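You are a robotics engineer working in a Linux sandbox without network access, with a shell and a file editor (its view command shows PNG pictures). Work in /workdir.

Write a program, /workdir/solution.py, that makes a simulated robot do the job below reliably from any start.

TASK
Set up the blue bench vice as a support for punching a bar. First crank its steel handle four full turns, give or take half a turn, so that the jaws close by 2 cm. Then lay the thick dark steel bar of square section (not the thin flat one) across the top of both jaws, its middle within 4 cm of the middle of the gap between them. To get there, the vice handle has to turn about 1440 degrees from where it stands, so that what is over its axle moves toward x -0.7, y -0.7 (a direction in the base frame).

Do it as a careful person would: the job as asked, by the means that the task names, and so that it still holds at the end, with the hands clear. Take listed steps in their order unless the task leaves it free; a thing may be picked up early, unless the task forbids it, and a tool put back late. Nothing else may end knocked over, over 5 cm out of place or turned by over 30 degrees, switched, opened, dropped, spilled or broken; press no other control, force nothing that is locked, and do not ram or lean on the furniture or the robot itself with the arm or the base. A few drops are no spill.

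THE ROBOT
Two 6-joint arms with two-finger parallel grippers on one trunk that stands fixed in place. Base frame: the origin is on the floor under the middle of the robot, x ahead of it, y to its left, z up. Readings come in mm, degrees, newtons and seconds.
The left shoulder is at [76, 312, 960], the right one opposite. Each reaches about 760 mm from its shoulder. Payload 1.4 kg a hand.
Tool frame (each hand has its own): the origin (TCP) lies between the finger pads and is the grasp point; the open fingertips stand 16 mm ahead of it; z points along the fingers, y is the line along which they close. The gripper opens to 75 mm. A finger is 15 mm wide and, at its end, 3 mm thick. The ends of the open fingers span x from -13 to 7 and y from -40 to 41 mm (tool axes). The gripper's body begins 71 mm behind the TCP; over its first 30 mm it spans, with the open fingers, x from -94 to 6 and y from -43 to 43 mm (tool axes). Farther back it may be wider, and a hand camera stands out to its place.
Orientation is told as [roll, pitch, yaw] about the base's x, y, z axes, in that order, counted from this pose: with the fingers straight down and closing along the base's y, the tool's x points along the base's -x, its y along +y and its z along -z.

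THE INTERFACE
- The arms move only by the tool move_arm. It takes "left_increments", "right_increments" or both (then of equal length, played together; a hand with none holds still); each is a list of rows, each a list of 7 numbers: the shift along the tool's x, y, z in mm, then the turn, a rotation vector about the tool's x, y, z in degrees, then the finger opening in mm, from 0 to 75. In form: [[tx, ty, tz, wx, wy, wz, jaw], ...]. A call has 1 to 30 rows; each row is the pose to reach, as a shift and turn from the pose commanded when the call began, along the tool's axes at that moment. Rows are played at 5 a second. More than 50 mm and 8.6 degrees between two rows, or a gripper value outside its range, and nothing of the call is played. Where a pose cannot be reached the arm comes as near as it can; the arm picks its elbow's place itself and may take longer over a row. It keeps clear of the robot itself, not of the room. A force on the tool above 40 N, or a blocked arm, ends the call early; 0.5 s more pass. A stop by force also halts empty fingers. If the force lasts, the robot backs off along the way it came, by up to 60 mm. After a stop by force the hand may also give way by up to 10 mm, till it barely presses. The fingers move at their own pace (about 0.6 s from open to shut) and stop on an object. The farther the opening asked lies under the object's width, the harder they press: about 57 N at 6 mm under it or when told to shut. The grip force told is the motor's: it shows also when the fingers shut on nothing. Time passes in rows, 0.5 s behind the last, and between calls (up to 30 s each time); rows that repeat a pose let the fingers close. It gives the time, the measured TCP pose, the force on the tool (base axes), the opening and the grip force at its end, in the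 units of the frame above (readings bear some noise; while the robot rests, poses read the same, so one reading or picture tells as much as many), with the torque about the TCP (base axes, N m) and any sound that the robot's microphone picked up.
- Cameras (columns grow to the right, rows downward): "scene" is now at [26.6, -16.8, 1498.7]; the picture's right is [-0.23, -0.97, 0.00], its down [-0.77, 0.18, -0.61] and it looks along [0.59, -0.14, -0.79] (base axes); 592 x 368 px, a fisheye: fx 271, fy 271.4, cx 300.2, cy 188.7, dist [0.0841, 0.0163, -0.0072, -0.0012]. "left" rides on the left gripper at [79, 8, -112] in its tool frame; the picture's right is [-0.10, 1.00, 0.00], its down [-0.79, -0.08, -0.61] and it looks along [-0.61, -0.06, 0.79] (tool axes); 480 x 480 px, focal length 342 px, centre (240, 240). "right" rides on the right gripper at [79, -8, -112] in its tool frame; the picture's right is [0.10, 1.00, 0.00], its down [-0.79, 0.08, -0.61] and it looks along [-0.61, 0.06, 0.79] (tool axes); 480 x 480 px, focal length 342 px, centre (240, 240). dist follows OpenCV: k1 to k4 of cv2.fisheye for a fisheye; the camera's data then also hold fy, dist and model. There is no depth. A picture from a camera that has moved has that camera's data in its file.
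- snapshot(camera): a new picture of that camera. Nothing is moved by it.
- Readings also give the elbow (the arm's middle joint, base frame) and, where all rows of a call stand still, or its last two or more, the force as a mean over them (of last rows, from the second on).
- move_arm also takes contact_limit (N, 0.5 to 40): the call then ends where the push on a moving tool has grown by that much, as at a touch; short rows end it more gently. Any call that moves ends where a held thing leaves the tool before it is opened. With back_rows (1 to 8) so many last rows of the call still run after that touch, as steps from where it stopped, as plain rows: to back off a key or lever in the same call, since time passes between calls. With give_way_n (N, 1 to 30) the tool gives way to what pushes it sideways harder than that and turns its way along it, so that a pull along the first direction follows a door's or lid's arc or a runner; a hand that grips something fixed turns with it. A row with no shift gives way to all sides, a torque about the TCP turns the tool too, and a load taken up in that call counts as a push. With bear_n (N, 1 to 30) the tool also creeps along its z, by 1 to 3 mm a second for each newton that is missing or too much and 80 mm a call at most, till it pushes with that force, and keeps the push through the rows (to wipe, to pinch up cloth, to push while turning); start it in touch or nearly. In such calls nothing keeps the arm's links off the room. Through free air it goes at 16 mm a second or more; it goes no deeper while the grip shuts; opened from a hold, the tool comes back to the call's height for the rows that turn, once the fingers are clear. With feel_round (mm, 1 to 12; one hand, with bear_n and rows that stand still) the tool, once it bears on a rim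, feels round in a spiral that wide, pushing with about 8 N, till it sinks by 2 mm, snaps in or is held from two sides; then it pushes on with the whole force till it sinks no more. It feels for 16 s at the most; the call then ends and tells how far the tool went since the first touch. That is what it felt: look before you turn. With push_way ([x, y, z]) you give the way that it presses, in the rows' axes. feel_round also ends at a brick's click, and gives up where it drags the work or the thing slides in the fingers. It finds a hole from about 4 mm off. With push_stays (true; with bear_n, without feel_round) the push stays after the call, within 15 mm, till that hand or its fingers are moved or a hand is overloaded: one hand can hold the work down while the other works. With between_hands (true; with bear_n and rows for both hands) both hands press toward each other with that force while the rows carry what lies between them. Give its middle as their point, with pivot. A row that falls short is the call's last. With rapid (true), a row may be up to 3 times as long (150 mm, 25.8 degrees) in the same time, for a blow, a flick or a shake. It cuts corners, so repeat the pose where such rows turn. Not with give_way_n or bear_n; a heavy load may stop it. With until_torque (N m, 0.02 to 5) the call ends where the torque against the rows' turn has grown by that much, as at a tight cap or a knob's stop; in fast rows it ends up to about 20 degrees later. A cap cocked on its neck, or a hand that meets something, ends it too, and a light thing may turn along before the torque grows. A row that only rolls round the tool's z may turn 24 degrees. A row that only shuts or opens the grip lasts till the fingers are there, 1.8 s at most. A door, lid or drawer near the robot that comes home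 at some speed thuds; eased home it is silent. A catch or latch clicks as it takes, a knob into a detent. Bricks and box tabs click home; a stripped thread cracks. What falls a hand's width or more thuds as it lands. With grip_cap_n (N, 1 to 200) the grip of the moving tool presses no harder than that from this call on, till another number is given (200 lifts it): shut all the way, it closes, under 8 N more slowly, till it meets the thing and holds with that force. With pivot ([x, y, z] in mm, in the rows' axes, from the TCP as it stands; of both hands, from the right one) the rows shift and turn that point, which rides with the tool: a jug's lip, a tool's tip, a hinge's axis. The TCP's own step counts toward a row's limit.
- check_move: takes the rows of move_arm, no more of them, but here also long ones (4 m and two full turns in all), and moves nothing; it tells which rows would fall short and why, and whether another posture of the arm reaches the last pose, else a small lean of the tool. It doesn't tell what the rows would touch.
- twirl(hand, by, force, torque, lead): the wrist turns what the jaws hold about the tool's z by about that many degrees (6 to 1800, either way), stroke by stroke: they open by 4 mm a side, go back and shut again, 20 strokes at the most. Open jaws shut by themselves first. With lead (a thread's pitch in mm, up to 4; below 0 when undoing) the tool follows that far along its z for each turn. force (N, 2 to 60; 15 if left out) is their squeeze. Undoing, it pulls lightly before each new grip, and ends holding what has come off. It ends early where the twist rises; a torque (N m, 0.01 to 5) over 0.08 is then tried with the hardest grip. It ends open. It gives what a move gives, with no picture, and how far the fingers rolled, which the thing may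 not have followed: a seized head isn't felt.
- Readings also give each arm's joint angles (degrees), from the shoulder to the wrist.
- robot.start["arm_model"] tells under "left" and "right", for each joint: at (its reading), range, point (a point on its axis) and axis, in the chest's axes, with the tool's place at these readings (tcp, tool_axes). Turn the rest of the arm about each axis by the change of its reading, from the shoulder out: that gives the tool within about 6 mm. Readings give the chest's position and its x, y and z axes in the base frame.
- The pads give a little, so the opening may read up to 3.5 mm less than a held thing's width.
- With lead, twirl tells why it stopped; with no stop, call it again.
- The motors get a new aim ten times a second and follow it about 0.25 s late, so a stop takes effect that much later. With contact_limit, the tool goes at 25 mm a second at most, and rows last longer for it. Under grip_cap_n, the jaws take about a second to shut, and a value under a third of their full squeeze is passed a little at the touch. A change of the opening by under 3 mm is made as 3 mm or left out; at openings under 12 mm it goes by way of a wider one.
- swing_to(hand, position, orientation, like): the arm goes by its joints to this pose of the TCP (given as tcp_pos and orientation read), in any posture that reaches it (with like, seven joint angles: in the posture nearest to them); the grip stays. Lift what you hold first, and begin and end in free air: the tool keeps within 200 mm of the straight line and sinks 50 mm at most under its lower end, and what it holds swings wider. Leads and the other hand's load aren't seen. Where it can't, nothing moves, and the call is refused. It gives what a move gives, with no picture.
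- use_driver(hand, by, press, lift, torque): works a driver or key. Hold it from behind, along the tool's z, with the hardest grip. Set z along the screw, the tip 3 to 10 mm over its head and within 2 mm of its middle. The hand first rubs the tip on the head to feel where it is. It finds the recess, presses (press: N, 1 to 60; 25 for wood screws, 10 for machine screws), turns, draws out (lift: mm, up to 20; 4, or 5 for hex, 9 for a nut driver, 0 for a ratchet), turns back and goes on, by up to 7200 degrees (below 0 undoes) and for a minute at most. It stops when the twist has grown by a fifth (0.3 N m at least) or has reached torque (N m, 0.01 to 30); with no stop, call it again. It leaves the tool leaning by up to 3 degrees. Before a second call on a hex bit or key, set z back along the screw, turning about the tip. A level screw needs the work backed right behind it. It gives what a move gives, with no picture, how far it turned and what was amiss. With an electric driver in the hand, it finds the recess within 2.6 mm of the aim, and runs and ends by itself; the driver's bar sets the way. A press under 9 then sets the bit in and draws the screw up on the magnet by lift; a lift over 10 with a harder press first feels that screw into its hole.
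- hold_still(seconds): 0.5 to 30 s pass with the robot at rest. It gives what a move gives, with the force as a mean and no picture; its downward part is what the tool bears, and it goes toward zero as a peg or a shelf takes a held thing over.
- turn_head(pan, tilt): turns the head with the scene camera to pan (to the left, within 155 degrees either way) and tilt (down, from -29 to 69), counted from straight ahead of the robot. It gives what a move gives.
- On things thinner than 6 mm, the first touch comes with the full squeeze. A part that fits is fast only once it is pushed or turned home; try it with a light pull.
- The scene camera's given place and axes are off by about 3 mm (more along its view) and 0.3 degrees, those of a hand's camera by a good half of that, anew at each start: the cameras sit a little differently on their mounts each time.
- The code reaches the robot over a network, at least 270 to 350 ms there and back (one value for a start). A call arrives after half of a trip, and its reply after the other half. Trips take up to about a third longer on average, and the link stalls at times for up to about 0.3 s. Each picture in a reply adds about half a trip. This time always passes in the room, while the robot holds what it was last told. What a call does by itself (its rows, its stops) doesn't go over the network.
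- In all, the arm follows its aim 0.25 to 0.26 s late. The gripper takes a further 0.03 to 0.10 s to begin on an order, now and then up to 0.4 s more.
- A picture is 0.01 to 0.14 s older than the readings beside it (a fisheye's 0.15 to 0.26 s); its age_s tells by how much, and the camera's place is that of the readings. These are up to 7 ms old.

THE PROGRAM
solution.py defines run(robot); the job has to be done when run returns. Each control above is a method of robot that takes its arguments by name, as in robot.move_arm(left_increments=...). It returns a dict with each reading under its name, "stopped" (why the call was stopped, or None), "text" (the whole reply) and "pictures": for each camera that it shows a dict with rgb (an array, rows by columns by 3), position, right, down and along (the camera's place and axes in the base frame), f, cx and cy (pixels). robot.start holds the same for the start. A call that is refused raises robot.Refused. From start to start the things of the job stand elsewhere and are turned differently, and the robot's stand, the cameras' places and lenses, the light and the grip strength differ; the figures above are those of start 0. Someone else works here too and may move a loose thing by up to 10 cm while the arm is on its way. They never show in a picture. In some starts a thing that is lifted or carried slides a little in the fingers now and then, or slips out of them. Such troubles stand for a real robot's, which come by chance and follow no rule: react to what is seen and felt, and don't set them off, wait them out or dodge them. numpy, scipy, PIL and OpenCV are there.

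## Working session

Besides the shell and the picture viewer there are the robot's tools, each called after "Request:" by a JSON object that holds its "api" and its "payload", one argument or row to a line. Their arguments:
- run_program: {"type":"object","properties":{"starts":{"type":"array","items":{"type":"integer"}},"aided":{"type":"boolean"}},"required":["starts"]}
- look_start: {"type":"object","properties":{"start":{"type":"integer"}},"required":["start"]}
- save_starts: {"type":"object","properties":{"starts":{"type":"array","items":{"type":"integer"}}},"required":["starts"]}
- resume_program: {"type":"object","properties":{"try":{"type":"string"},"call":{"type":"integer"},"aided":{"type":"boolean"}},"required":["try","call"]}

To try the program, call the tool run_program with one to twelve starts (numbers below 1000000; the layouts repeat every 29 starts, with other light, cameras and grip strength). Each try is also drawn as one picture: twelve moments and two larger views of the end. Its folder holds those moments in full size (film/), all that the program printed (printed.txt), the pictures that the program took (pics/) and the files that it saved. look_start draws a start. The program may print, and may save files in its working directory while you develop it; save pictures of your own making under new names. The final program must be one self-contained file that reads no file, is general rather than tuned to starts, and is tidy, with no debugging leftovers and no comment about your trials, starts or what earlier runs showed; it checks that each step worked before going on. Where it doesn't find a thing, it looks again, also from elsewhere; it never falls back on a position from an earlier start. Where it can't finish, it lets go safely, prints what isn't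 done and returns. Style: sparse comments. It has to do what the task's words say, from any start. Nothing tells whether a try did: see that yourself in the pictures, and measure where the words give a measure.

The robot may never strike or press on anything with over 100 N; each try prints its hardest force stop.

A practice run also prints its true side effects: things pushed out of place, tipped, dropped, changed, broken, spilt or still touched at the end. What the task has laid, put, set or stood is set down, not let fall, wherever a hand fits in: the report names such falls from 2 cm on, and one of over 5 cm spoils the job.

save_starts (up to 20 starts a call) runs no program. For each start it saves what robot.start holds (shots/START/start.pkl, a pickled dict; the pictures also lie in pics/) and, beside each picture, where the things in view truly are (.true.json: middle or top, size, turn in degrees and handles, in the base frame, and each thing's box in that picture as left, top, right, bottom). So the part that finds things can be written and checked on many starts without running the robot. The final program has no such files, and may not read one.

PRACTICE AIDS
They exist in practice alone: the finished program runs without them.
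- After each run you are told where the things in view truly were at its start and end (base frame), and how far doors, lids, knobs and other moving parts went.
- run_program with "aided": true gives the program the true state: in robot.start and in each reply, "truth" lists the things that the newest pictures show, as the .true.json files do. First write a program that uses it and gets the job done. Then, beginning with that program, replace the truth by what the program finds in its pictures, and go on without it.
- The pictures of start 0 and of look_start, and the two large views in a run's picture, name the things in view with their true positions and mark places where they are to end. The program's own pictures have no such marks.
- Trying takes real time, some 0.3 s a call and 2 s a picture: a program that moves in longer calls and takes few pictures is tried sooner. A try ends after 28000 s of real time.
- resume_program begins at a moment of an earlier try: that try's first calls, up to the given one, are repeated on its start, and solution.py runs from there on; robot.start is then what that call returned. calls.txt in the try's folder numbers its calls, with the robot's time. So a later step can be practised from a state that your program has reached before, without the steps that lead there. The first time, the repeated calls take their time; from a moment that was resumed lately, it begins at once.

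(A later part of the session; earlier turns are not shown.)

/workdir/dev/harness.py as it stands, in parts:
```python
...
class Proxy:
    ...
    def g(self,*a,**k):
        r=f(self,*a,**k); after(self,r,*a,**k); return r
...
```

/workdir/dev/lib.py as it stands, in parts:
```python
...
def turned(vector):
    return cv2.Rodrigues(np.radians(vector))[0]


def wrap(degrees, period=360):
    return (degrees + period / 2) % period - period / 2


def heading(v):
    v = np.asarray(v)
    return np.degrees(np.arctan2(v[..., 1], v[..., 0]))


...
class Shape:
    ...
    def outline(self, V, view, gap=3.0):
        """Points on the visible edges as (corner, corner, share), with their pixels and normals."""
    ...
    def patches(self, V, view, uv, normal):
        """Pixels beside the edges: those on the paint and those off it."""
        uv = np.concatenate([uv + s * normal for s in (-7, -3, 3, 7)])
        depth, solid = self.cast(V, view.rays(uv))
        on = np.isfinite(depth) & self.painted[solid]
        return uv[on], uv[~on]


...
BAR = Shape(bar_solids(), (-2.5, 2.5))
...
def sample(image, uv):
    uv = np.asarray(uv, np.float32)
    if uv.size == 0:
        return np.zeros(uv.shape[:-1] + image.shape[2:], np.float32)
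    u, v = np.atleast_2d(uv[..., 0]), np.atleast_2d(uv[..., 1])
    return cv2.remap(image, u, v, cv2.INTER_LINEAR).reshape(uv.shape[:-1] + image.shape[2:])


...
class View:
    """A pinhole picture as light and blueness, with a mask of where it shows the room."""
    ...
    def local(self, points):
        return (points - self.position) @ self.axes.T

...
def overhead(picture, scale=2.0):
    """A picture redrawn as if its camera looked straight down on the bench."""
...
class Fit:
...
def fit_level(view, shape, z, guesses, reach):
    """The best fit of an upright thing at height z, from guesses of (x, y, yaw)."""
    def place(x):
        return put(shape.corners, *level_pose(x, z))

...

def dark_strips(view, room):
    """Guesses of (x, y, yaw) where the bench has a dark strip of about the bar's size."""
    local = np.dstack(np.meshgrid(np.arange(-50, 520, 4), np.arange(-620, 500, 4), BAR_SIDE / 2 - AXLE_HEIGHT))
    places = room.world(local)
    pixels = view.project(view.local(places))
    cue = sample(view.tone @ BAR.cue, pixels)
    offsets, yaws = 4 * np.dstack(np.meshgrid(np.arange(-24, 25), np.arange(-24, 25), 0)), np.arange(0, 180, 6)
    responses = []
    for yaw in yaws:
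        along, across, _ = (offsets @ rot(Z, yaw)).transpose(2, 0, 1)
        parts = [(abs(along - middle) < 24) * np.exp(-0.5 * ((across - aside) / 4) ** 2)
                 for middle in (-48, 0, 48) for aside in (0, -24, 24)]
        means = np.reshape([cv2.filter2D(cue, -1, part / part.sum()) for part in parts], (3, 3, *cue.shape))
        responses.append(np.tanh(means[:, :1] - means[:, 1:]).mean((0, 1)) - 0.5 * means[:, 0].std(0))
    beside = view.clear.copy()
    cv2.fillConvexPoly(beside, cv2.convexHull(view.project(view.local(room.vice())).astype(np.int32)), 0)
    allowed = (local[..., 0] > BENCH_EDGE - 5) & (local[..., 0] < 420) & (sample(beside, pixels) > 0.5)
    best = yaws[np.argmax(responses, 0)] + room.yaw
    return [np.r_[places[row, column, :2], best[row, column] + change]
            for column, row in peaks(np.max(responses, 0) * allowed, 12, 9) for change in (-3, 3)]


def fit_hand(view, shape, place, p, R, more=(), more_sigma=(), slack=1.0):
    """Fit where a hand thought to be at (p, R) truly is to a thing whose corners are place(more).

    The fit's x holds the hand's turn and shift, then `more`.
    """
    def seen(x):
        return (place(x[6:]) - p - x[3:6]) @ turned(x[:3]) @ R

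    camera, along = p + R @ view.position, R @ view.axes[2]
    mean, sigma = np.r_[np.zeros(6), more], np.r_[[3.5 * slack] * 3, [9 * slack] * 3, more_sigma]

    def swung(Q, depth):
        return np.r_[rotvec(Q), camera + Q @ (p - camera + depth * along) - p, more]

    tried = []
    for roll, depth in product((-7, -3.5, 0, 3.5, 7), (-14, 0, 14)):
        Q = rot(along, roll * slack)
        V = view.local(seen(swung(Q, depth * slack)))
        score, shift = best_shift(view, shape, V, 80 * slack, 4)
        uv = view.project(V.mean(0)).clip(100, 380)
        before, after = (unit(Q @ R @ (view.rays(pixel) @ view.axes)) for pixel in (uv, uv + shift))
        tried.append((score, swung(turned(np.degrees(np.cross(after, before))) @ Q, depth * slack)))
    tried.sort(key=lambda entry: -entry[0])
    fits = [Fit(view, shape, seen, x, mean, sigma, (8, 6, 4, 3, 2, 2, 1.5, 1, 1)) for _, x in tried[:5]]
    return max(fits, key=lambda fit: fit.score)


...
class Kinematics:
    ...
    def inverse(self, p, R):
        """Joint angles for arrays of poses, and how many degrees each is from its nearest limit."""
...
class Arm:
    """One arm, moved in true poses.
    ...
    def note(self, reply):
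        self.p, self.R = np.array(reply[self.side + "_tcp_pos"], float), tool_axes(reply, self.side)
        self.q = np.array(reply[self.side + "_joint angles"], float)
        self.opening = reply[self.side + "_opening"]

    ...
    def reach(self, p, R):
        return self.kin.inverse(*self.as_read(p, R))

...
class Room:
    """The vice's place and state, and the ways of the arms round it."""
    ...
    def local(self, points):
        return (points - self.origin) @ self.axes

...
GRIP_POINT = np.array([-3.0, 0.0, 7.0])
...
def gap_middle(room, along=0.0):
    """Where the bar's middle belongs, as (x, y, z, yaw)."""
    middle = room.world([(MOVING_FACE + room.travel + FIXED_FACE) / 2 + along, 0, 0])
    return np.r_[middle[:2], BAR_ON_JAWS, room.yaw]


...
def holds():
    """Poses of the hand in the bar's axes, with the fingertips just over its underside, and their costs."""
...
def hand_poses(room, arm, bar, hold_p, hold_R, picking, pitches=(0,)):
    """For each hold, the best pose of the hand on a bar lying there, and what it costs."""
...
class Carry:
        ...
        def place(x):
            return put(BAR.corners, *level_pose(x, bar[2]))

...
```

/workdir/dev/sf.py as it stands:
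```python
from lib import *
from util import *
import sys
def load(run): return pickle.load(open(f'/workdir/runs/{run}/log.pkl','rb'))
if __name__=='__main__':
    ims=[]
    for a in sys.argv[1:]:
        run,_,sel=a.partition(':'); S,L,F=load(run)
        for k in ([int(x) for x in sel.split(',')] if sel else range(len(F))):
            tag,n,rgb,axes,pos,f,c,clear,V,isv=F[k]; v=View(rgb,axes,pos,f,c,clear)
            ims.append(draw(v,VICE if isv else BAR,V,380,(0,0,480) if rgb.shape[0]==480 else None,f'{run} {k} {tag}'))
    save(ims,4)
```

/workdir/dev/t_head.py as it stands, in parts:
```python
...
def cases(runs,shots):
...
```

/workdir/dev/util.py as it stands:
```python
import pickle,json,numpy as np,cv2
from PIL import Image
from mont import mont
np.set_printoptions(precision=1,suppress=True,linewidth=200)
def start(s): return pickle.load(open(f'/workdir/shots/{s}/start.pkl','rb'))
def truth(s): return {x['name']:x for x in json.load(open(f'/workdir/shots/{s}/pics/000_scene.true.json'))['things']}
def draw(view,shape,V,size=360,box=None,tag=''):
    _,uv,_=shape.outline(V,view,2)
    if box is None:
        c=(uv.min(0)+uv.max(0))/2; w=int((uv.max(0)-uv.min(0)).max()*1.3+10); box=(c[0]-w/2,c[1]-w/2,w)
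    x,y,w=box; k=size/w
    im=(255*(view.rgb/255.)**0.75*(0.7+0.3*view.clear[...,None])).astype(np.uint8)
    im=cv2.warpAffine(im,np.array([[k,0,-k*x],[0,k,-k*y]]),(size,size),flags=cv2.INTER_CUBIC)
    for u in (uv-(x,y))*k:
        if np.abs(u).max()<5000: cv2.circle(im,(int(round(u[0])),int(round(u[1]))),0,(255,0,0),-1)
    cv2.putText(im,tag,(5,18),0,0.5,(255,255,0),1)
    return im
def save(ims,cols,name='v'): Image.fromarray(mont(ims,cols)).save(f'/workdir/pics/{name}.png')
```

```bash
cd /workdir/dev; python sf.py 010_start48:7,8,9,10,21,22,36,38; cat > t_short.py <<'E'
from sf import *
import glob,os
class Rb:
    def __init__(s,d): s.start=d
for run in ['010_start52','010_start48','010_start36','010_start39']:
    S,L,F=load(run); arms={x:Arm(Rb(S),x) for x in ('left','right')}
    k=arms['left'].kin
    print(run,'links',np.linalg.norm(np.diff([*k.points[1:4],k.wrist],axis=0),axis=1),k.low,k.high)
    n=0; seen=0
    for nm,kw,r in L:
        if nm=='miss': continue
        n+=1
        if nm!='move_arm': continue
        side='left' if 'left_increments' in kw else 'right'; a=arms[side]; p0,R0=a.aim
        rows=np.array(kw[side+'_increments']); P=[(p0+R0@x[:3],R0@turned(x[3:6])) for x in rows]
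        a.note(r); a.aim=P[-1]
        if 'out of reach' in r['text']:
            print(n,len(rows),r['stopped'],[l for l in r['text'].split('\n') if 'reach' in l or 'allow' in l])
            q,m=a.kin.inverse(np.array([p for p,R in P]),np.array([R for p,R in P]))
            print('   margins',m,'\n   q',q[-1],'measured',a.q,'aim',P[-1][0],'at',a.p)
            seen+=1
            if seen>1: break
E
python t_short.py
```

```text
010_start52 links [264.  252.3  74. ] [-148.  -88.    0.    2.  -88.    2. -118.] [173. 118.   0. 175.  88. 178. 118.]
88 17 None ['left hand out of reach, approached as far as the arm can: row 17 (row 17: the arm is stretched; short by 9.0 mm and 0.0 degrees)', "left joints allow a turn about the tool's z of: [0.0, -110.0]"]
   margins [  5.4   5.5   5.4   5.3   5.    4.6   4.1   3.4   2.5   1.5   0.2  -1.5  -3.6  -7.  -12.  -12.  -12. ] 
   q [ 50.5  82.9   0.   13.8  15.6 108.    9.6] measured [ 50.6  84.5   0.   18.4  20.1 107.2   9.5] aim [ 562.3 -238.5  894.8] at [ 542.9 -220.3  824.2]
90 14 None ['left hand out of reach, approached as far as the arm can: row 1 (row 1: the arm is stretched; short by 8.0 mm and 2.0 degrees)', "left joints allow a turn about the tool's z of: [0.0, -110.0]"]
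   margins [-12.  -12.  -12.  -12.   -5.6   1.9   7.3  12.   16.3  20.5  24.5  28.4  32.2  32.8] 
   q [ 35.3  43.7   0.   58.6  19.7 108.7  13.3] measured [ 50.1  85.    0.   20.9  22.8 107.1   9.7] aim [600.3 -28.6 997.3] at [ 535.7 -203.6  792.5]
010_start48 links [264.  252.3  74. ] [-148.  -88.    0.    2.  -88.    2. -118.] [173. 118.   0. 175.  88. 178. 118.]
87 17 None ['left hand out of reach, approached as far as the arm can: row 1 (row 1: the arm is stretched; short by 15.0 mm and 2.0 degrees)', "left joints allow a turn about the tool's z of: [100.0, -130.0]"]
   margins [-12.  -12.  -12.  -12.   -5.1   0.5   4.7   8.4  12.3  15.7  19.   22.2  25.4  28.5  31.7  35.3  36.4] 
   q [ 10.7  41.5   0.   62.1  28.8  75.6 -14.1] measured [ 28.2  79.5   0.   18.4  36.7  93.8 -11.5] aim [637.8 160.3 966.5] at [660.4   0.8 835. ]
89 21 None ['left hand out of reach, approached as far as the arm can: row 1 (row 1: the arm is stretched; short by 16.0 mm and 1.0 degrees)', "left joints allow a turn about the tool's z of: [100.0, -40.0]"]
   margins [ 35.6  34.3  32.5  30.1  27.   23.1  18.   11.1  -0.4 -12.  -12.   11.4  23.6  33.4  36.6  39.3  42.   44.7  47.3  50.   50.4] 
   q [23.8 31.5  0.  76.1 23.4 95.7  6.5] measured [ 28.3  80.1   0.   18.2  36.4  93.9 -11.5] aim [578.7  84.4 978.3] at [660.2  -0.3 830.1]
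010_start36 links [264.  252.3  74. ] [-148.  -88.    0.    2.  -88.    2. -118.] [173. 118.   0. 175.  88. 178. 118.]
87 14 None ['left hand out of reach, approached as far as the arm can: row 11 (row 11: the arm is stretched; short by 9.0 mm and 0.0 degrees)', "left joints allow a turn about the tool's z of: [0.0, -100.0]"]
   margins [  1.4   1.    0.4  -0.5  -1.6  -3.   -5.1  -8.6 -12.  -12.  -12.  -12.  -12.  -12. ] 
   q [ 48.7  79.5   0.   13.8  38.4 104.9  14.3] measured [ 49.   81.9   0.   18.7  40.  104.2  14.6] aim [ 534.6 -191.3  865. ] at [ 509.9 -172.   800.2]
010_start39 links [264.  252.2  74. ] [-148.  -88.    0.    2.  -88.    2. -118.] [173. 118.   0. 175.  88. 178. 118.]
81 1 None ["right hand out of reach, approached as far as the arm can: row 1 (row 1: the arm would meet the robot's body; short by 3.0 mm and 0.0 degrees)", "right joints allow a turn about the tool's z of: [120.0, 0.0]"]
   margins [27.1] 
   q [-19.2  11.3   0.  147.9   2.6  92.8   0.7] measured [-19.6   8.9   0.  147.2   5.2  92.2   0.1] aim [ 292.3 -389.   769.7] at [ 293.5 -389.6  779.5]
82 1 None ["right hand out of reach, approached as far as the arm can: row 1 (row 1: the arm would meet the robot's body; short by 3.0 mm and 0.0 degrees)", "right joints allow a turn about the tool's z of: [120.0, 0.0]"]
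   margins [27.] 
   q [-19.   12.1   0.  148.    1.6  93.1   1.1] measured [-19.6   8.9   0.  147.2   5.2  92.2   0.1] aim [ 292.4 -388.5  766.4] at [ 293.5 -389.6  779.5]
```

View /workdir/pics/v.png

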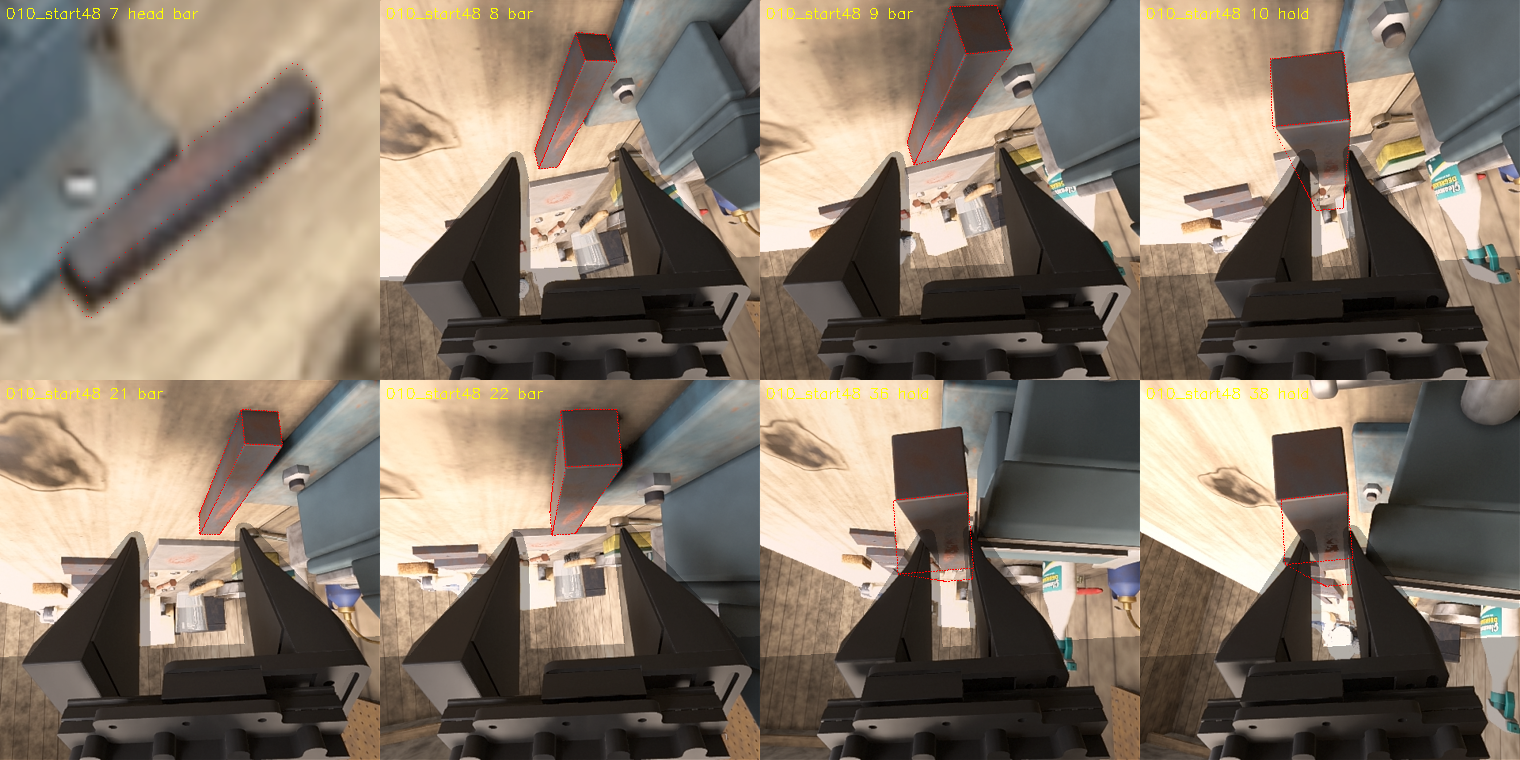

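```bash
cd /workdir/dev; cat > t_geo.py <<'E'
from sf import *
class Rb:
    def __init__(s,d): s.start=d
for s in range(29):
    T=truth(s); h=T['vice handle']; room=Room(*h['pivot'][:2],heading(h['axis'])); b=T['square steel bar']; room.travel=20
    d=start(s); arms=[Arm(Rb(d),x) for x in ('left','right')]
    hp,hR,c=holds(); out=''
    for arm in arms:
        for al in (0,-10):
            p,R,cost=hand_poses(room,arm,gap_middle(room,al),hp,hR,False)
            q,m=arm.reach(p,R); ok=np.isfinite(cost)
            if ok.any():
                k=np.argmax(np.where(ok,m,-99)); out+=' | %s %d best margin %d lean %d off %d cost %.1f'%(arm.side[0],al,m[k],np.degrees(np.arcsin(hR[k][0,2])).round(),(hp[k]+hR[k]@GRIP_POINT)[0].round(),cost[k])
    print(s,room.local(np.array(b['centre']))[:2].round(),round(wrap(b['yaw']-room.yaw,180)),out)
# nut triangulation from logged vice views
S,L,F=load('010_start48')
for k,f in enumerate(F[:6]): print(k,f[0])
E
python t_geo.py; grep -h " plan \| grip 0" ../runs/010_start{39,43,54,32,45,50,36}/trace.txt | cut -c1-160
```

```text
0 [ 180. -260.] -73  | l 0 best margin 61 lean 55 off -24 cost 0.1 | l -10 best margin 61 lean 55 off -12 cost 0.1
1 [ 122. -137.] 18  | l 0 best margin 61 lean 55 off -24 cost 0.1 | l -10 best margin 61 lean 55 off -12 cost 0.1
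2 [ 228. -136.] 74  | l 0 best margin 68 lean 45 off -12 cost 0.0 | l -10 best margin 68 lean 45 off 0 cost 0.0
3 [ 148. -132.] -20  | l 0 best margin 61 lean 55 off -24 cost 0.1 | l -10 best margin 61 lean 55 off -12 cost 0.1
4 [ 211. -150.] -81  | l 0 best margin 66 lean 50 off -24 cost 0.0 | l -10 best margin 67 lean 50 off -24 cost 0.0
5 [ 172. -200.] -8  | l 0 best margin 61 lean 55 off -24 cost 0.1 | l -10 best margin 61 lean 55 off -12 cost 0.1
6 [  99. -256.] -44  | l 0 best margin 61 lean 55 off -24 cost 0.1 | l -10 best margin 61 lean 55 off -12 cost 0.1
7 [ 153. -276.] 15  | l 0 best margin 55 lean 60 off -24 cost 0.3 | l -10 best margin 58 lean 60 off -24 cost 0.3
8 [ 127. -147.] 27  | l 0 best margin 66 lean 50 off -24 cost 0.0 | l -10 best margin 67 lean 50 off -24 cost 0.0
9 [ 165. -296.] -68  | l 0 best margin 55 lean 60 off -24 cost 0.3 | l -10 best margin 59 lean 60 off -24 cost 0.3
10 [  98. -213.] 67  | r 0 best margin 32 lean 55 off 0 cost 3.0 | r -10 best margin 30 lean 55 off 0 cost 3.0
11 [ 210. -269.] -33  | l 0 best margin 55 lean 60 off -24 cost 0.3 | l -10 best margin 59 lean 60 off -24 cost 0.3
12 [ 156. -227.] -47  | l 0 best margin 68 lean 45 off -12 cost 0.0 | l -10 best margin 68 lean 45 off 0 cost 0.0
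13 [ 233. -389.] 45  | l 0 best margin 61 lean 55 off -24 cost 0.1 | l -10 best margin 61 lean 55 off -12 cost 0.1
14 [ 154. -278.] 16  | r 0 best margin 26 lean 30 off 12 cost 3.0 | r -10 best margin 26 lean 40 off -24 cost 5.2
15 [ 234. -275.] 16  | l 0 best margin 64 lean 60 off -24 cost 0.3 | l -10 best margin 65 lean 60 off -24 cost 0.3
16 [ 193. -207.] 30  | l 0 best margin 55 lean 60 off -24 cost 0.3 | l -10 best margin 59 lean 60 off -24 cost 0.3
17 [ 148. -135.] 33  | l 0 best margin 61 lean 55 off -24 cost 0.1 | l -10 best margin 61 lean 55 off -12 cost 0.1
18 [ 234. -255.] -18  | l 0 best margin 66 lean 50 off -24 cost 0.0 | l -10 best margin 67 lean 50 off -24 cost 0.0
19 [189. -97.] -7  | l 0 best margin 55 lean 60 off -12 cost 0.3 | l -10 best margin 55 lean 55 off -24 cost 0.1
20 [ 195. -270.] 49  | l 0 best margin 55 lean 60 off -24 cost 0.3 | l -10 best margin 59 lean 60 off -24 cost 0.3
21 [ 226. -298.] -32  | l 0 best margin 61 lean 55 off -24 cost 0.1 | l -10 best margin 61 lean 55 off -12 cost 0.1
22 [ 201. -242.] -80  | l 0 best margin 55 lean 60 off -24 cost 0.3 | l -10 best margin 59 lean 60 off -24 cost 0.3
23 [ 170. -279.] 33  | l 0 best margin 36 lean 60 off -24 cost 0.3 | l -10 best margin 40 lean 60 off -24 cost 0.3
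24 [ 248. -251.] -22  | l 0 best margin 55 lean 60 off -24 cost 0.3 | l -10 best margin 58 lean 60 off -24 cost 0.3
25 [ 156. -265.] -86  | l 0 best margin 61 lean 55 off -24 cost 0.1 | l -10 best margin 61 lean 55 off -12 cost 0.1
26 [ 127. -235.] -20  | l 0 best margin 68 lean 45 off -12 cost 0.0 | l -10 best margin 68 lean 45 off 0 cost 0.0
27 [ 154. -269.] 0  | l 0 best margin 61 lean 40 off 12 cost 0.0 | l -10 best margin 61 lean 35 off 0 cost 0.0
28 [ 136. -140.] 29  | l 0 best margin 68 lean 45 off -12 cost 0.0 | l -10 best margin 68 lean 45 off 0 cost 0.0
0 head vice
1 vice
2 vice
3 vice
4 vice
5 vice
[72] plan right hold [-4.7  0.   7.2] lean 15 q [-21.4  10.4   0.  145.    9.5  90.5   1.8] 29.96102702638484 to [74.5 -0.  89. ] 0
[84] grip 0.0 21.8 [ 289.8 -391.   782.3]
[81] plan right hold [-4.7  0.   7.2] lean 15 q [-25.4   0.5   0.  156.1  13.4 101.3  48. ] 18.920839900387023 to [74.5  0.  89. ] 0
[90] grip 0.0 21.8 [ 231.1 -385.7  779.8]
[73] plan right hold [-4.7  0.   7.2] lean 15 q [ 20.2  47.3   0.   84.   35.3  83.1 -26.8] 52.677998073536 to [ 128. -230.  -39.] -25
[85] grip 0.0 21.8 [ 483.7 -134.6  782.1]
[103] plan left hold [-6.8  0.   6. ] lean 40 q [ 38.1  57.9   0.   71.4  14.1  72.6 -21.9] 45.63613569675381 to [74.5 -0.  89. ] 0
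[115] grip 0.0 21.8 [492.5 -91.3 778.6]
[72] plan left hold [-7.6  0.   2.8] lean 60 q [ 30.3  58.2   0.   86.8 -24.1  77.3  -7.5] 59.813031672844716 to [74.4 -0.  89. ] 0
[85] grip 0.0 21.7 [577.5 -39.7 775.4]
[74] plan left hold [-31.3  -0.    4.6] lean 50 q [ 44.7  75.7   0.   41.9  14.1 104.7  12.7] 16.09831815141437 to [74.5 -0.  89. ] 0
[87] grip 0.0 21.8 [ 563.4 -151.6  779.2]
[73] plan left hold [-19.1  -0.    5.3] lean 45 q [ 45.8  73.5   0.   43.1  19.1  75.4 -31.1] 17.302309763766267 to [74.5 -0.  89. ] 0
[88] grip 0.0 22.0 [ 504.5 -197.4  787.1]
[74] plan left hold [-7.1  0.   5.3] lean 45 q [ 49.6  73.    0.   44.   19.7 104.   14.4] 18.28769522472203 to [74.5  0.  89. ] 0
[86] grip 0.0 21.9 [ 508.6 -177.5  778.4]
```

```bash
cd /workdir; cat runs/010_start48/trace.txt | sed 's/\[14[0-9.]*, [0-9.]*, /[/' | cut -c1-190 | tail -n +84; echo; cat runs/010_start54/trace.txt | sed 's/\[14[0-9.]*, [0-9.]*, /[/' | cut -c1-190 | tail -n +10
```

```text
[196] down 0 [-73.1 -29.3 -33.6]
[197] NOTE stopped in row 11 (left hand): the arm was blocked (hand on something outside); the commanded pose is now the measured one
[199] hold #39 [ -1.5 -12.8  -1.   -5.   -1.7  -2.5] e0.65 c0.00 s0.65 sc0.62 [[578.0, -4.0, 786.0], 135.0, 1]
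[203] settle True miss [ 2.  -0.8  6.2] [-0.1 -0.3 -0.3] sag [-16.4  -2.4  10.5] [-0.7  2.8  0.1] err [-1.2  1.3  3. ] [-0.2 -0.7  1.6]
[205] down 0 [ 0.  -1.3 11.3]
[206] down 12 [ 0.4 -1.7 10.5]
[208] grip 56.0 56.4 [560.5   2.5 788. ]
[212] head bar #40 [593.  112.3  -0.5] e0.39 c0.00 s1.00 sc0.39 [[570.0, -9.0, 771.0], 136.0, 0]
[212] head bar #41 [574.6  -2.1 -44.2] e0.79 c1.53 s1.00 sc1.09 [[570.0, -9.0, 771.0], 136.0, 0]
[212] plan left hold [4.7 0.  4.6] lean 50 q [ 27.9  56.7   0.   80.9  -6.4  77.6 -10.6] 55.156303346844695 to [74.4 -0.  89. ] 0
[214] bar #42 [ -0.   -0.4   0.8   0.6   6.    6.2 574.3  -4.7 -44.8] e0.79 c2.21 s1.00 sc1.09 [[570.0, -9.0, 771.0], 136.0, 0]
[219] settle True miss [ 2.4 -0.7  3.7] [-0.1 -0.4  0.1] sag [-13.3  -1.4  12.3] [-0.3  2.6  0.1] err [0.6 6.  6.2] [-0.  -0.4  0.8]
[220] bar #43 [  0.4  -0.4   0.   -0.    0.5  -0.9 574.4  -5.6 -44.9] e0.81 c2.83 s0.98 sc1.11 [[570.0, -9.0, 771.0], 136.0, 0]
[222] settle True miss [-0.5  0.2 -1. ] [-0.1  0.  -0. ] sag [-11.1  -2.8  16.1] [-0.5  2.4  0.1] err [0.5 6.4 5.3] [ 0.4 -0.8  0.8]
[226] settle True miss [-2.1  1.6 -1.5] [0.4 0.4 0.1] sag [-17.8   1.4  -2.5] [0.4 3.3 0.3] err [0.5 6.4 5.3] [ 0.4 -0.8  0.8]
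[227] grip 0.0 21.8 [580.3 -10.3 777.1]
[229] hold #44 [-0.  -0.7 -0.7 -4.  -1.8  1.2] e0.88 c0.00 s0.69 sc0.87 [[567.0, -9.0, 812.0], 136.0, 3]
[231] hold #45 [ 0.1  0.1 -0.1 -4.5 -0.8  0.4] e0.91 c0.00 s0.70 sc0.91 [[546.0, 77.0, 952.0], 166.0, 13]
[231] vice #46 [  -0.7   -0.     0.8   -3.    -2.6    0.1   20.1 1448.6] e0.73 c0.41 s0.54 sc0.93 [[546.0, 77.0, 952.0], 166.0, 13]
[233] hold #47 [ 0.3  0.9 -0.6 -3.9 -1.7 -1.3] e0.82 c0.00 s0.70 sc0.82 [[646.0, 141.0, 948.0], 136.0, 2]
[237] settle True miss [0.9 0.  3.8] [-0.  -0.5 -0.2] sag [-5.2  2.3  9.3] [-0.4  1.6 -0. ] err [-2.5  3.8  5.4] [-0.4 -0.9  1.6]
[239] down 0 [ 0.4 -0.3  1.1]
[240] down 12 [ 0.5 -0.   0.7]
[242] grip 56.0 55.8 [661.3 143.6 906.1]
[246] head bar #48 [657.4 152.3 -43.6] e0.57 c0.00 s1.00 sc0.57 [[654.0, 146.0, 899.0], 135.0, 0]
[246] head bar #49 [ 498.3 -367.8  -44.8] e0.62 c0.70 s1.00 sc0.88 [[654.0, 146.0, 899.0], 135.0, 0]

[73] head bar #6 [568.4  74.9  -1. ] e0.35 c0.00 s1.00 sc0.35 [[486.0, -139.0, 771.0], -131.0, 0]
[73] head bar #7 [ 490.4 -139.1   47.8] e0.69 c1.28 s1.00 sc0.99 [[486.0, -139.0, 771.0], -131.0, 0]
[73] plan right hold [-4.7  0.   7.2] lean 15 q [ 20.2  47.3   0.   84.   35.3  83.1 -26.8] 52.677998073536 to [ 128. -230.  -39.] -25
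[75] bar #8 [  -1.4    1.2   -0.     2.8   -1.6    5.5  489.1 -138.4   47.4] e0.82 c0.99 s1.00 sc1.11 [[486.0, -139.0, 771.0], -131.0, 0]
[78] settle True miss [-0.1  0.  -0.3] [ 0.2  0.1 -0.1] sag [ 1.1  3.3 -2.6] [ 0.3  0.  -0. ] err [ 2.8 -1.6  5.5] [-1.4  1.2 -0. ]
[79] bar #9 [  -0.5    0.1    0.    -0.1   -0.4    0.1  489.3 -137.6   47.3] e0.83 c0.81 s0.87 sc1.11 [[486.0, -139.0, 771.0], -131.0, 0]
[80] settle True miss [ 0.3 -0.  -0.6] [ 0.3 -0.1 -0.3] sag [ 1.1  3.3 -2.6] [ 0.3  0.  -0. ] err [ 2.7 -2.1  5.5] [-2.   1.2 -0. ]
[84] settle True miss [-4.1 -0.3 -5.1] [-0.2  1.   0.2] sag [-10.    2.5 -15.5] [0.  1.6 0.2] err [ 2.7 -2.1  5.5] [-2.   1.2 -0. ]
[85] grip 0.0 21.8 [ 483.7 -134.6  782.1]
[87] hold #10 [ 0.  -2.3 -1.  -3.1 -2.3  3.2] e0.75 c0.00 s0.51 sc0.74 [[479.0, -135.0, 804.0], -131.0, 3]
[90] hold #11 [ 0.1  0.6 -0.3 -3.4 -1.5 -0.6] e0.81 c0.00 s0.50 sc0.81 [[499.0, -87.0, 800.0], 114.0, 5]
[94] settle True miss [2.3 0.2 4.5] [ 0.4 -0.8 -0.1] sag [1.5 1.1 8.3] [-0.1 -0.9  0.1] err [ 2.7 -2.1  5.5] [-2.   1.2 -0. ]
[96] down 0 [-0.5 -0.9  5.4]
[97] down 12 [-0.4 -1.5  3.8]
[99] grip 56.0 55.8 [498.6 -94.8 785.3]
[103] head bar #12 [565.8  74.2  -0.5] e0.35 c0.00 s1.00 sc0.35 [[493.0, -91.0, 771.0], 114.0, 0]
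[103] head bar #13 [498.3 -91.1 114.2] e0.73 c1.16 s1.00 sc1.03 [[493.0, -91.0, 771.0], 114.0, 0]
[103] plan left hold [-6.8  0.   6. ] lean 40 q [ 38.1  57.9   0.   71.4  14.1  72.6 -21.9] 45.63613569675381 to [74.5 -0.  89. ] 0
[105] bar #14 [  0.8   5.5   0.7   4.5  10.2  -3.8 496.3 -95.6 115.2] e0.85 c0.94 s1.00 sc1.12 [[493.0, -91.0, 771.0], 114.0, 0]
[108] settle True miss [-1.6 -0.9 -2.3] [ 0.1  0.4 -0. ] sag [-2.3 -0.5 -4.7] [-0.1  0.3 -0.1] err [ 4.5 10.2 -3.8] [0.8 5.5 0.7]
[109] bar #15 [  1.   -1.7  -0.    0.4  -0.3  -6.8 495.5 -95.1 115.5] e0.84 c1.64 s0.91 sc1.13 [[493.0, -91.0, 771.0], 114.0, 0]
[112] settle True miss [ 0.5  0.4 -0.7] [-0.1 -0.3  0.1] sag [ 0.6 -0.9  1.5] [-0.2  0.2  0. ] err [  4.9  10.  -10.7] [1.8 3.7 0.7]
[114] settle True miss [-0.8  1.6 -1.8] [0.3 0.2 0.1] sag [ 0.1 -3.4 -2.8] [-0.1 -0.1  0. ] err [  4.9  10.  -10.7] [1.8 3.7 0.7]
[115] grip 0.0 21.8 [492.5 -91.3 778.6]
[117] hold #16 [ 0.5  0.2  0.3 -1.   1.9 -1.2] e0.90 c0.00 s0.75 sc0.89 [[493.0, -88.0, 802.0], 114.0, 2]
[119] hold #17 [ 0.5  0.6  0.4 -2.2  2.1 -0.5] e0.86 c0.00 s0.75 sc0.85 [[585.0, 114.0, 938.0], 149.0, 2]
[119] vice #18 [  -1.2    1.    -0.3   -3.6   -7.2    1.1   20.6 1445.4] e0.76 c0.46 s0.29 sc0.97 [[585.0, 114.0, 938.0], 149.0, 2]
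[121] hold #19 [ 0.  10.9 -0.9  9.3  1.   2.4] e0.64 c0.00 s0.55 sc0.61 [[616.0, 107.0, 933.0], 135.0, 1]
[123] settle True miss [0.3 1.3 0. ] [-0.  -0.1  0. ] sag [-0.2 -0.3 -4. ] [-0.3  0.1 -0.4] err [ 1.3  2.8 -9.6] [0.5 4.8 0.3]
[125] down 0 [ 1.4 -1.4  2.2]
[127] grip 56.0 55.8 [614.1 106.7 908.4]
[131] head bar #20 [619.6 105.6 -44.7] e0.54 c0.00 s1.00 sc0.54 [[618.0, 106.0, 899.0], 134.0, 0]
[131] head bar #21 [ 451.8 -394.8  135.3] e0.61 c0.76 s1.00 sc0.88 [[618.0, 106.0, 899.0], 134.0, 0]
[133] head bar #22 [617.2 102.8 -45.1] e0.56 c0.00 s1.00 sc0.56 [[618.0, 106.0, 899.0], 134.0, 0]
[133] head bar #23 [834.8 -19.7  31.1] e0.34 c0.74 s1.00 sc0.61 [[618.0, 106.0, 899.0], 134.0, 0]
```

```bash
cd /workdir/dev; python - <<'E'
from sf import *
ims=[]
for run,k in (('010_start52',26),('010_start48',49),('010_start54',21),('010_start43',None)):
    S,L,F=load(run)
    if k is None: k=[i for i,f in enumerate(F) if f[0]=='head bar'][1]
    tag,n,rgb,axes,pos,f,c,clear,V,isv=F[k]; v=View(rgb,axes,pos,f,c,clear)
    ims.append(draw(v,BAR,V,700,(230,20,560),f'{run} {k} {tag}'))
save(ims,2)
E
grep -h "head bar" ../runs/010_*/trace.txt | sed 's/\[14[0-9.]*, [0-9.]*, /[/' | awk '{print}' | grep -v c0.00 | cut -c1-130
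```

```text
[73] head bar #7 [553.3 -23.2 -27.3] e0.86 c1.43 s1.00 sc1.16 [[552.0, -24.0, 771.0], 153.0, 0]
[100] head bar #15 [945.  320.1 -38.2] e0.43 c1.33 s0.77 sc0.72 [[615.0, 107.0, 899.0], 135.0, 0]
[72] head bar #7 [581.2 -42.7 115. ] e0.76 c1.58 s1.00 sc1.06 [[575.0, -40.0, 771.0], -65.0, 0]
[101] head bar #15 [ 450.1 -400.8  -45.3] e0.68 c0.83 s1.00 sc0.95 [[622.0, 105.0, 899.0], -45.0, 0]
[73] head bar #7 [ 543.2 -105.4  127.1] e0.80 c1.56 s1.00 sc1.10 [[543.0, -105.0, 771.0], -53.0, 0]
[101] head bar #15 [ 302.9 -255.9  -44.8] e0.61 c0.52 s1.00 sc0.84 [[613.0, 107.0, 899.0], -45.0, 0]
[74] head bar #7 [ 509.9 -179.1  -29.6] e0.74 c1.38 s1.00 sc1.04 [[511.0, -179.0, 771.0], -30.0, 0]
[104] head bar #15 [ 495.1 -445.   -44.6] e0.64 c0.64 s1.00 sc0.90 [[646.0, 88.0, 899.0], -45.0, 0]
[72] head bar #7 [ 291.3 -391.   -23.3] e0.89 c1.28 s1.00 sc1.19 [[297.0, -384.0, 771.0], 157.0, 0]
[99] head bar #15 [ 833.3 -638.7   84.5] e0.47 c1.27 s1.00 sc0.77 [[505.0, -357.0, 899.0], 91.0, 0]
[72] head bar #7 [ 439.3 -112.5   89. ] e0.83 c1.47 s1.00 sc1.12 [[442.0, -112.0, 771.0], 88.0, 0]
[103] head bar #15 [ 386.7 -410.   -45.6] e0.60 c0.46 s1.00 sc0.82 [[544.0, 108.0, 899.0], 135.0, 0]
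[73] head bar #7 [ 832.1 -574.9   85.7] e0.43 c1.23 s1.00 sc0.73 [[232.0, -390.0, 771.0], -74.0, 0]
[75] head bar #9 [ 183.3 -677.   -69. ] e0.53 c3.18 s1.00 sc0.83 [[232.0, -390.0, 771.0], -74.0, 0]
[79] head bar #11 [ 230.9 -385.5  -74.4] e0.68 c1.14 s1.00 sc0.98 [[232.0, -390.0, 771.0], -74.0, 0]
[106] head bar #19 [ 831.1 -574.6   85.3] e0.45 c1.16 s1.00 sc0.74 [[511.0, -309.0, 899.0], -90.0, 0]
[74] head bar #7 [ 587.1 -161.2  -15.3] e0.74 c1.45 s1.00 sc1.04 [[588.0, -160.0, 771.0], -15.0, 0]
[105] head bar #15 [ 820.8 -257.4  -44.7] e0.40 c0.86 s1.00 sc0.68 [[654.0, 72.0, 899.0], -44.0, 0]
[72] head bar #7 [667.4  -0.2 128.4] e0.69 c1.60 s1.00 sc0.99 [[663.0, -7.0, 771.0], 128.0, 0]
[113] head bar #18 [674.8   3.3 144.4] e0.61 c1.80 s1.00 sc0.91 [[669.0, -4.0, 771.0], 144.0, 0]
[118] head bar #20 [674.8   0.  -35.7] e0.75 c1.40 s1.00 sc1.05 [[670.0, -6.0, 771.0], 144.0, 0]
[136] head bar #24 [673.8   1.9 -35.3] e0.74 c1.50 s1.00 sc1.04 [[670.0, -6.0, 771.0], 144.0, 0]
[153] head bar #28 [673.8   1.7 -35.2] e0.74 c1.51 s1.00 sc1.04 [[670.0, -6.0, 771.0], 144.0, 0]
[173] head bar #32 [673.7   1.8 -35.3] e0.74 c1.50 s1.00 sc1.04 [[670.0, -6.0, 771.0], 144.0, 0]
[212] head bar #41 [574.6  -2.1 -44.2] e0.79 c1.53 s1.00 sc1.09 [[570.0, -9.0, 771.0], 136.0, 0]
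[246] head bar #49 [ 498.3 -367.8  -44.8] e0.62 c0.70 s1.00 sc0.88 [[654.0, 146.0, 899.0], 135.0, 0]
[73] head bar #7 [ 511.2 -206.   102. ] e0.80 c1.53 s1.00 sc1.10 [[512.0, -211.0, 771.0], 103.0, 0]
[105] head bar #15 [ 448.8 -397.9  -44.9] e0.67 c0.77 s1.00 sc0.94 [[621.0, 106.0, 899.0], 135.0, 0]
[73] head bar #7 [ 552.8 -228.9  -12.1] e0.76 c1.38 s1.00 sc1.05 [[557.0, -230.0, 771.0], 168.0, 0]
[120] head bar #18 [ 627.4 -175.1  -36. ] e0.81 c1.56 s1.00 sc1.11 [[632.0, -176.0, 771.0], 144.0, 0]
[148] head bar #26 [ 525.6 -478.1  -45.1] e0.66 c0.76 s1.00 sc0.93 [[686.0, 34.0, 899.0], 134.0, 0]
[73] head bar #7 [ 490.4 -139.1   47.8] e0.69 c1.28 s1.00 sc0.99 [[486.0, -139.0, 771.0], -131.0, 0]
[103] head bar #13 [498.3 -91.1 114.2] e0.73 c1.16 s1.00 sc1.03 [[493.0, -91.0, 771.0], 114.0, 0]
[131] head bar #21 [ 451.8 -394.8  135.3] e0.61 c0.76 s1.00 sc0.88 [[618.0, 106.0, 899.0], 134.0, 0]
[133] head bar #23 [834.8 -19.7  31.1] e0.34 c0.74 s1.00 sc0.61 [[618.0, 106.0, 899.0], 134.0, 0]
```

View /workdir/pics/v.png

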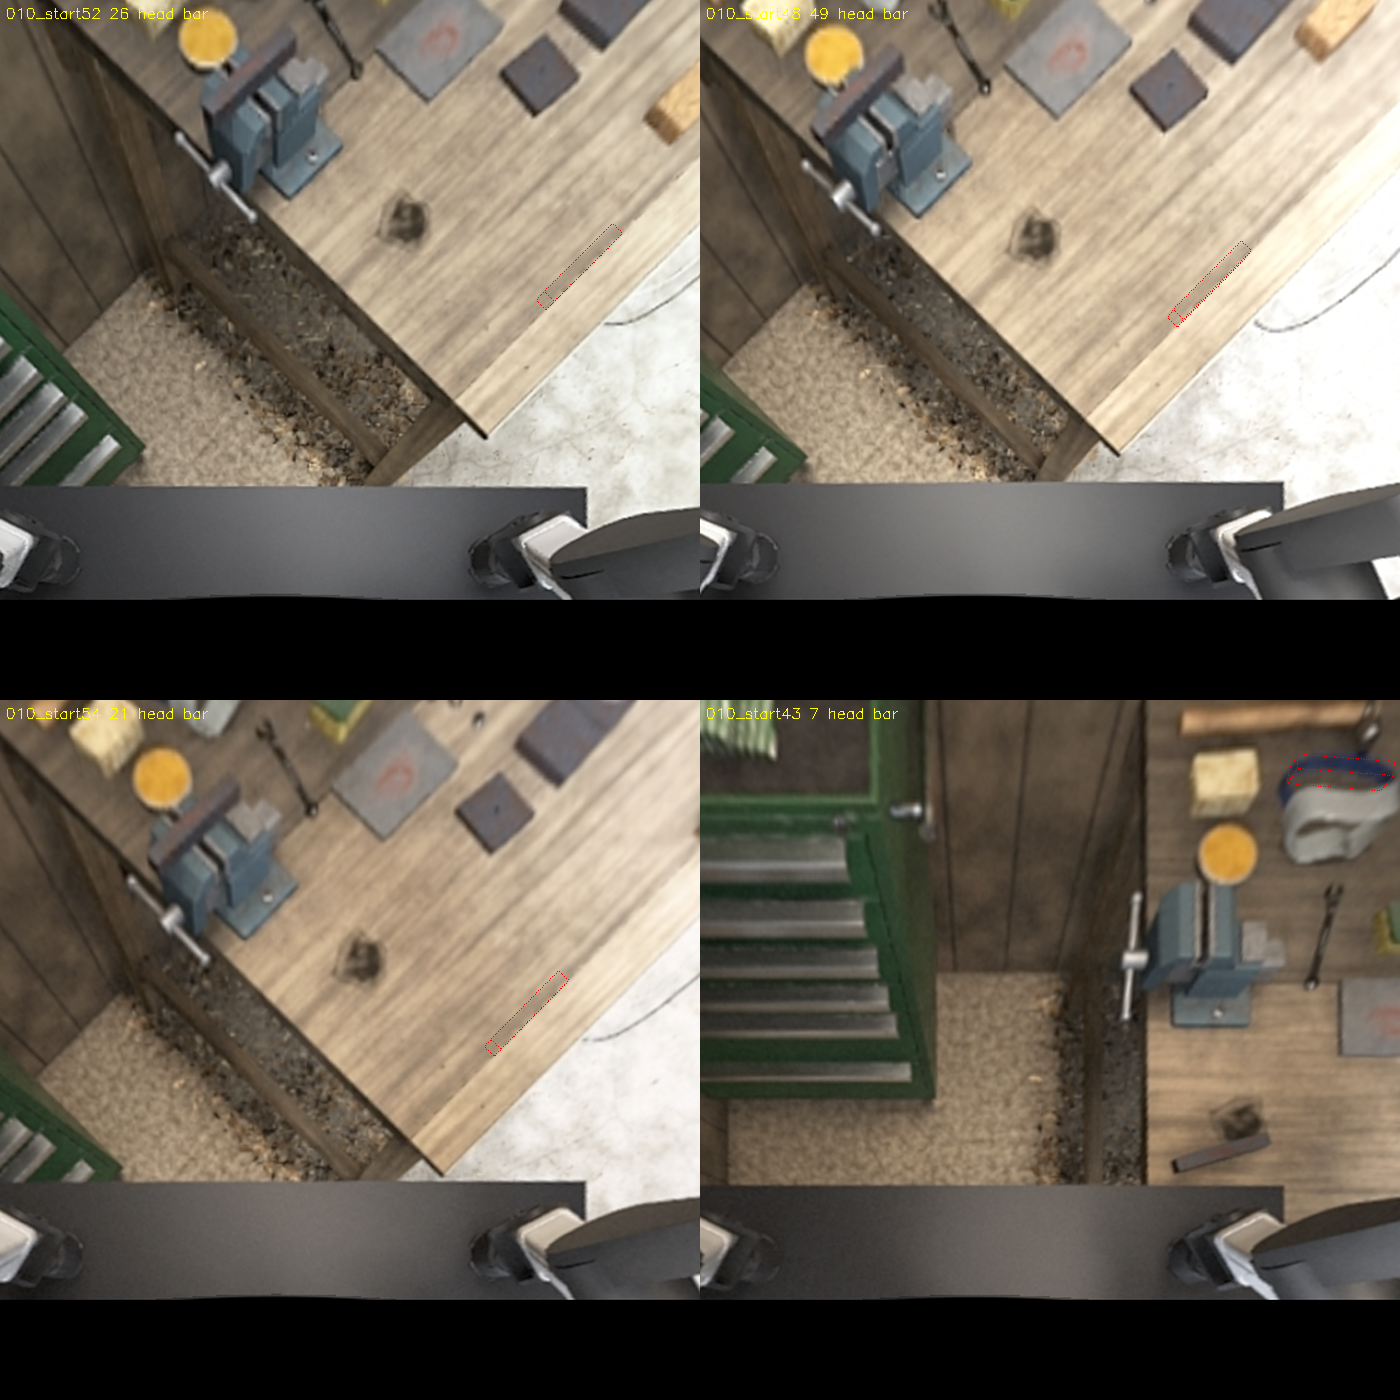

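```bash
cd /workdir/dev; cat > t_dbg.py <<'E'
from t_head import *
for name,pic,rm,travel,b in cases(['010_start43'],[1,14,30]):
    room=Room(*rm); room.travel=travel; v=overhead(pic); true=np.r_[b['centre'],b['yaw']]
    if true[2]>800: continue
    G=dark_strips(v,room)
    print(name,true,[(k//2,np.r_[g[:2]-true[:2],wrap(g[2]-true[3],180)]) for k,g in enumerate(G) if np.linalg.norm(g[:2]-true[:2])<60 and k%2==0])
    ref=fit_level(v,BAR,true[2],[true[[0,1,3]]],6)
    V=v.local(ref.place(ref.x)); _,uv,n=BAR.outline(V,v); on,off=BAR.patches(V,v,uv,n)
    print('   on',np.median(sample(v.tone,on),0)*100,'off',np.median(sample(v.tone,off),0)*100,ref.edges,ref.score)
E
python t_dbg.py
```

```text
010_start43.3 [ 232. -390.  771.  -74.] []
   on [424.8 -29.3] off [447.5 -49. ] 0.6998646566611327 0.9914147917606652
010_start43.73 [ 232. -390.  771.  -74.] []
   on [419.3 -28.7] off [442.1 -49.3] 0.6967576515736523 0.9890121484464932
010_start43.75 [ 232. -390.  771.  -74.] [(11, array([ 18., -12.,  17.]))]
   on [433.  -28.7] off [457.9 -49.6] 0.691356768872169 0.9852881297230899
010_start43.79 [ 232. -390.  771.  -74.] [(10, array([18., -8., 17.]))]
   on [440. -29.] off [463.5 -50.6] 0.6821387581505144 0.975638841791055
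s1 [552. -24. 771. 153.] []
   on [451.9 -11. ] off [484.3 -28.8] 0.8113293887827444 1.107413201948905
s14 [ 232. -390.  771.  -74.] []
   on [420.3 -24.9] off [441.5 -41. ] 0.7380875314000864 1.0239200680934835
s30 [552. -24. 771. 153.] []
   on [472.3 -14.3] off [502.9 -32.4] 0.7192431108176942 1.0146657479531282
```

```bash
cd /workdir/dev; cat > t_dbg.py <<'E'
from t_head import *
runs=[os.path.basename(r) for a in ('008*','009*','010*') for r in sorted(glob.glob('../runs/'+a))]
def con(f):
    v=f.view;V=v.local(f.place(f.x)); _,uv,n=BAR.outline(V,v); on,off=BAR.patches(V,v,uv,n)
    return 100*(np.median(sample(v.tone,on),0)-np.median(sample(v.tone,off),0))
C=list(cases(runs,[1,10,14,27,29,30,39])); pickle.dump(C,open('cases.pkl','wb'))
out=[]
for name,pic,rm,travel,b in C:
    room=Room(*rm); room.travel=travel; v=overhead(pic); true=np.r_[b['centre'],b['yaw']]
    if true[2]>800:
        f=fit_level(v,BAR,771,dark_strips(v,room),12); out.append('F %s %s e%.2f'%(name[4:],con(f).round(),f.edges))
    elif name.endswith('.3') or name[0]=='s':
        f=fit_level(v,BAR,true[2],[true[[0,1,3]]],6); out.append('T %s %s e%.2f'%(name,con(f).round(),f.edges))
print('\n'.join(sorted(out)))
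E
python t_dbg.py
```

```text
F start0.130 [-36.  -4.] e0.68
F start0.132 [-33.  -8.] e0.46
F start30.100 [-35.   1.] e0.42
F start32.101 [-37.  -3.] e0.67
F start34.101 [-24.  -3.] e0.60
F start36.104 [-35.  -9.] e0.64
F start39.99 [-26.  25.] e0.47
F start41.103 [-22.  -3.] e0.60
F start43.106 [-24.  21.] e0.45
F start45.105 [-10.  24.] e0.40
F start48.246 [-36.  -8.] e0.62
F start50.105 [-26.  -1.] e0.61
F start52.148 [-37.  -6.] e0.66
F start54.131 [-36.  -6.] e0.61
F start54.133 [-21. -10.] e0.44
T 008_start10.3 [-38.  17.] e0.91
T 008_start2.3 [-40.  14.] e0.84
T 008_start23.3 [-36.  18.] e0.77
T 008_start27.3 [-41.  20.] e0.82
T 009_start0.3 [-47.  15.] e0.81
T 009_start10.3 [-38.  17.] e0.91
T 009_start23.3 [-36.  18.] e0.77
T 010_start30.3 [-41.  16.] e0.86
T 010_start32.3 [-46.  16.] e0.76
T 010_start34.3 [-43.  18.] e0.80
T 010_start36.3 [-37.  18.] e0.74
T 010_start39.3 [-35.  16.] e0.89
T 010_start41.3 [-37.  21.] e0.82
T 010_start43.3 [-23.  20.] e0.70
T 010_start45.3 [-39.  18.] e0.74
T 010_start48.3 [-50.  14.] e0.69
T 010_start50.3 [-43.  19.] e0.80
T 010_start52.3 [-39.  16.] e0.75
T 010_start54.3 [-37.  14.] e0.69
T s1 [-32.  18.] e0.81
T s10 [-37.  18.] e0.90
T s14 [-21.  16.] e0.74
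T s27 [-40.  20.] e0.78
T s29 [-42.  14.] e0.66
T s30 [-31.  18.] e0.72
T s39 [-31.  18.] e0.88
```

```bash
cd /workdir/dev; cat > t_dbg.py <<'E'
from t_head import *
import lib
C=pickle.load(open('cases.pkl','rb'))
V=[]
for name,pic,rm,travel,b in C:
    true=np.r_[b['centre'],b['yaw']]
    if true[2]<773 and (name.endswith('.3') or name[0]=='s' or '43' in name):
        room=Room(*rm); room.travel=travel; V.append((name,overhead(pic),room,true))
src=open('lib.py').read().replace('allowed, 12, 9)','allowed, 40, 9)')
exec(src[src.index('def dark_strips'):src.index('def fit_hand')])
for cue in ((-2.5,2.5),(-1,5),(-2,5),(-2,10),(-4,10)):
    BAR.cue=np.array(cue,np.float32); R=[]
    for name,v,room,true in V:
        G=dark_strips(v,room)
        k=[k//2 for k,g in enumerate(G) if np.linalg.norm(g[:2]-true[:2])<30 and abs(wrap(g[2]-true[3],180))<12]
        R.append(k[0] if k else 99)
    print(cue,R)
print([n[-9:] for n,*_ in V])
E
python t_dbg.py
```

```text
(-2.5, 2.5) [3, 0, 3, 7, 0, 3, 3, 0, 0, 3, 5, 3, 2, 13, 12, 17, 12, 10, 2, 2, 2, 0, 15, 3, 17, 99, 0, 99, 7]
(-1, 5) [2, 1, 0, 3, 0, 2, 0, 0, 0, 0, 0, 2, 0, 5, 5, 4, 3, 1, 1, 0, 1, 0, 5, 0, 5, 1, 1, 17, 0]
(-2, 5) [2, 1, 1, 4, 0, 2, 1, 0, 0, 0, 0, 2, 1, 7, 7, 6, 4, 4, 3, 0, 1, 0, 11, 3, 11, 3, 3, 32, 3]
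(-2, 10) [1, 2, 0, 2, 0, 1, 0, 0, 0, 0, 0, 1, 0, 4, 5, 2, 3, 2, 6, 0, 1, 0, 10, 0, 3, 0, 4, 27, 0]
(-4, 10) [2, 0, 1, 4, 1, 2, 1, 0, 0, 0, 0, 1, 3, 6, 7, 6, 11, 8, 6, 2, 1, 0, 24, 4, 21, 7, 5, 34, 3]
['start10.3', '_start2.3', 'start23.3', 'start27.3', '_start0.3', 'start10.3', 'start23.3', 'start30.3', 'start32.3', 'start34.3', 'start36.3', 'start39.3', 'start41.3', 'start43.3', 'tart43.73', 'tart43.75', 'tart43.79', 'start45.3', 'start48.3', 'start50.3', 'start52.3', 'start54.3', 's1', 's10', 's14', 's27', 's29', 's30', 's39']
```

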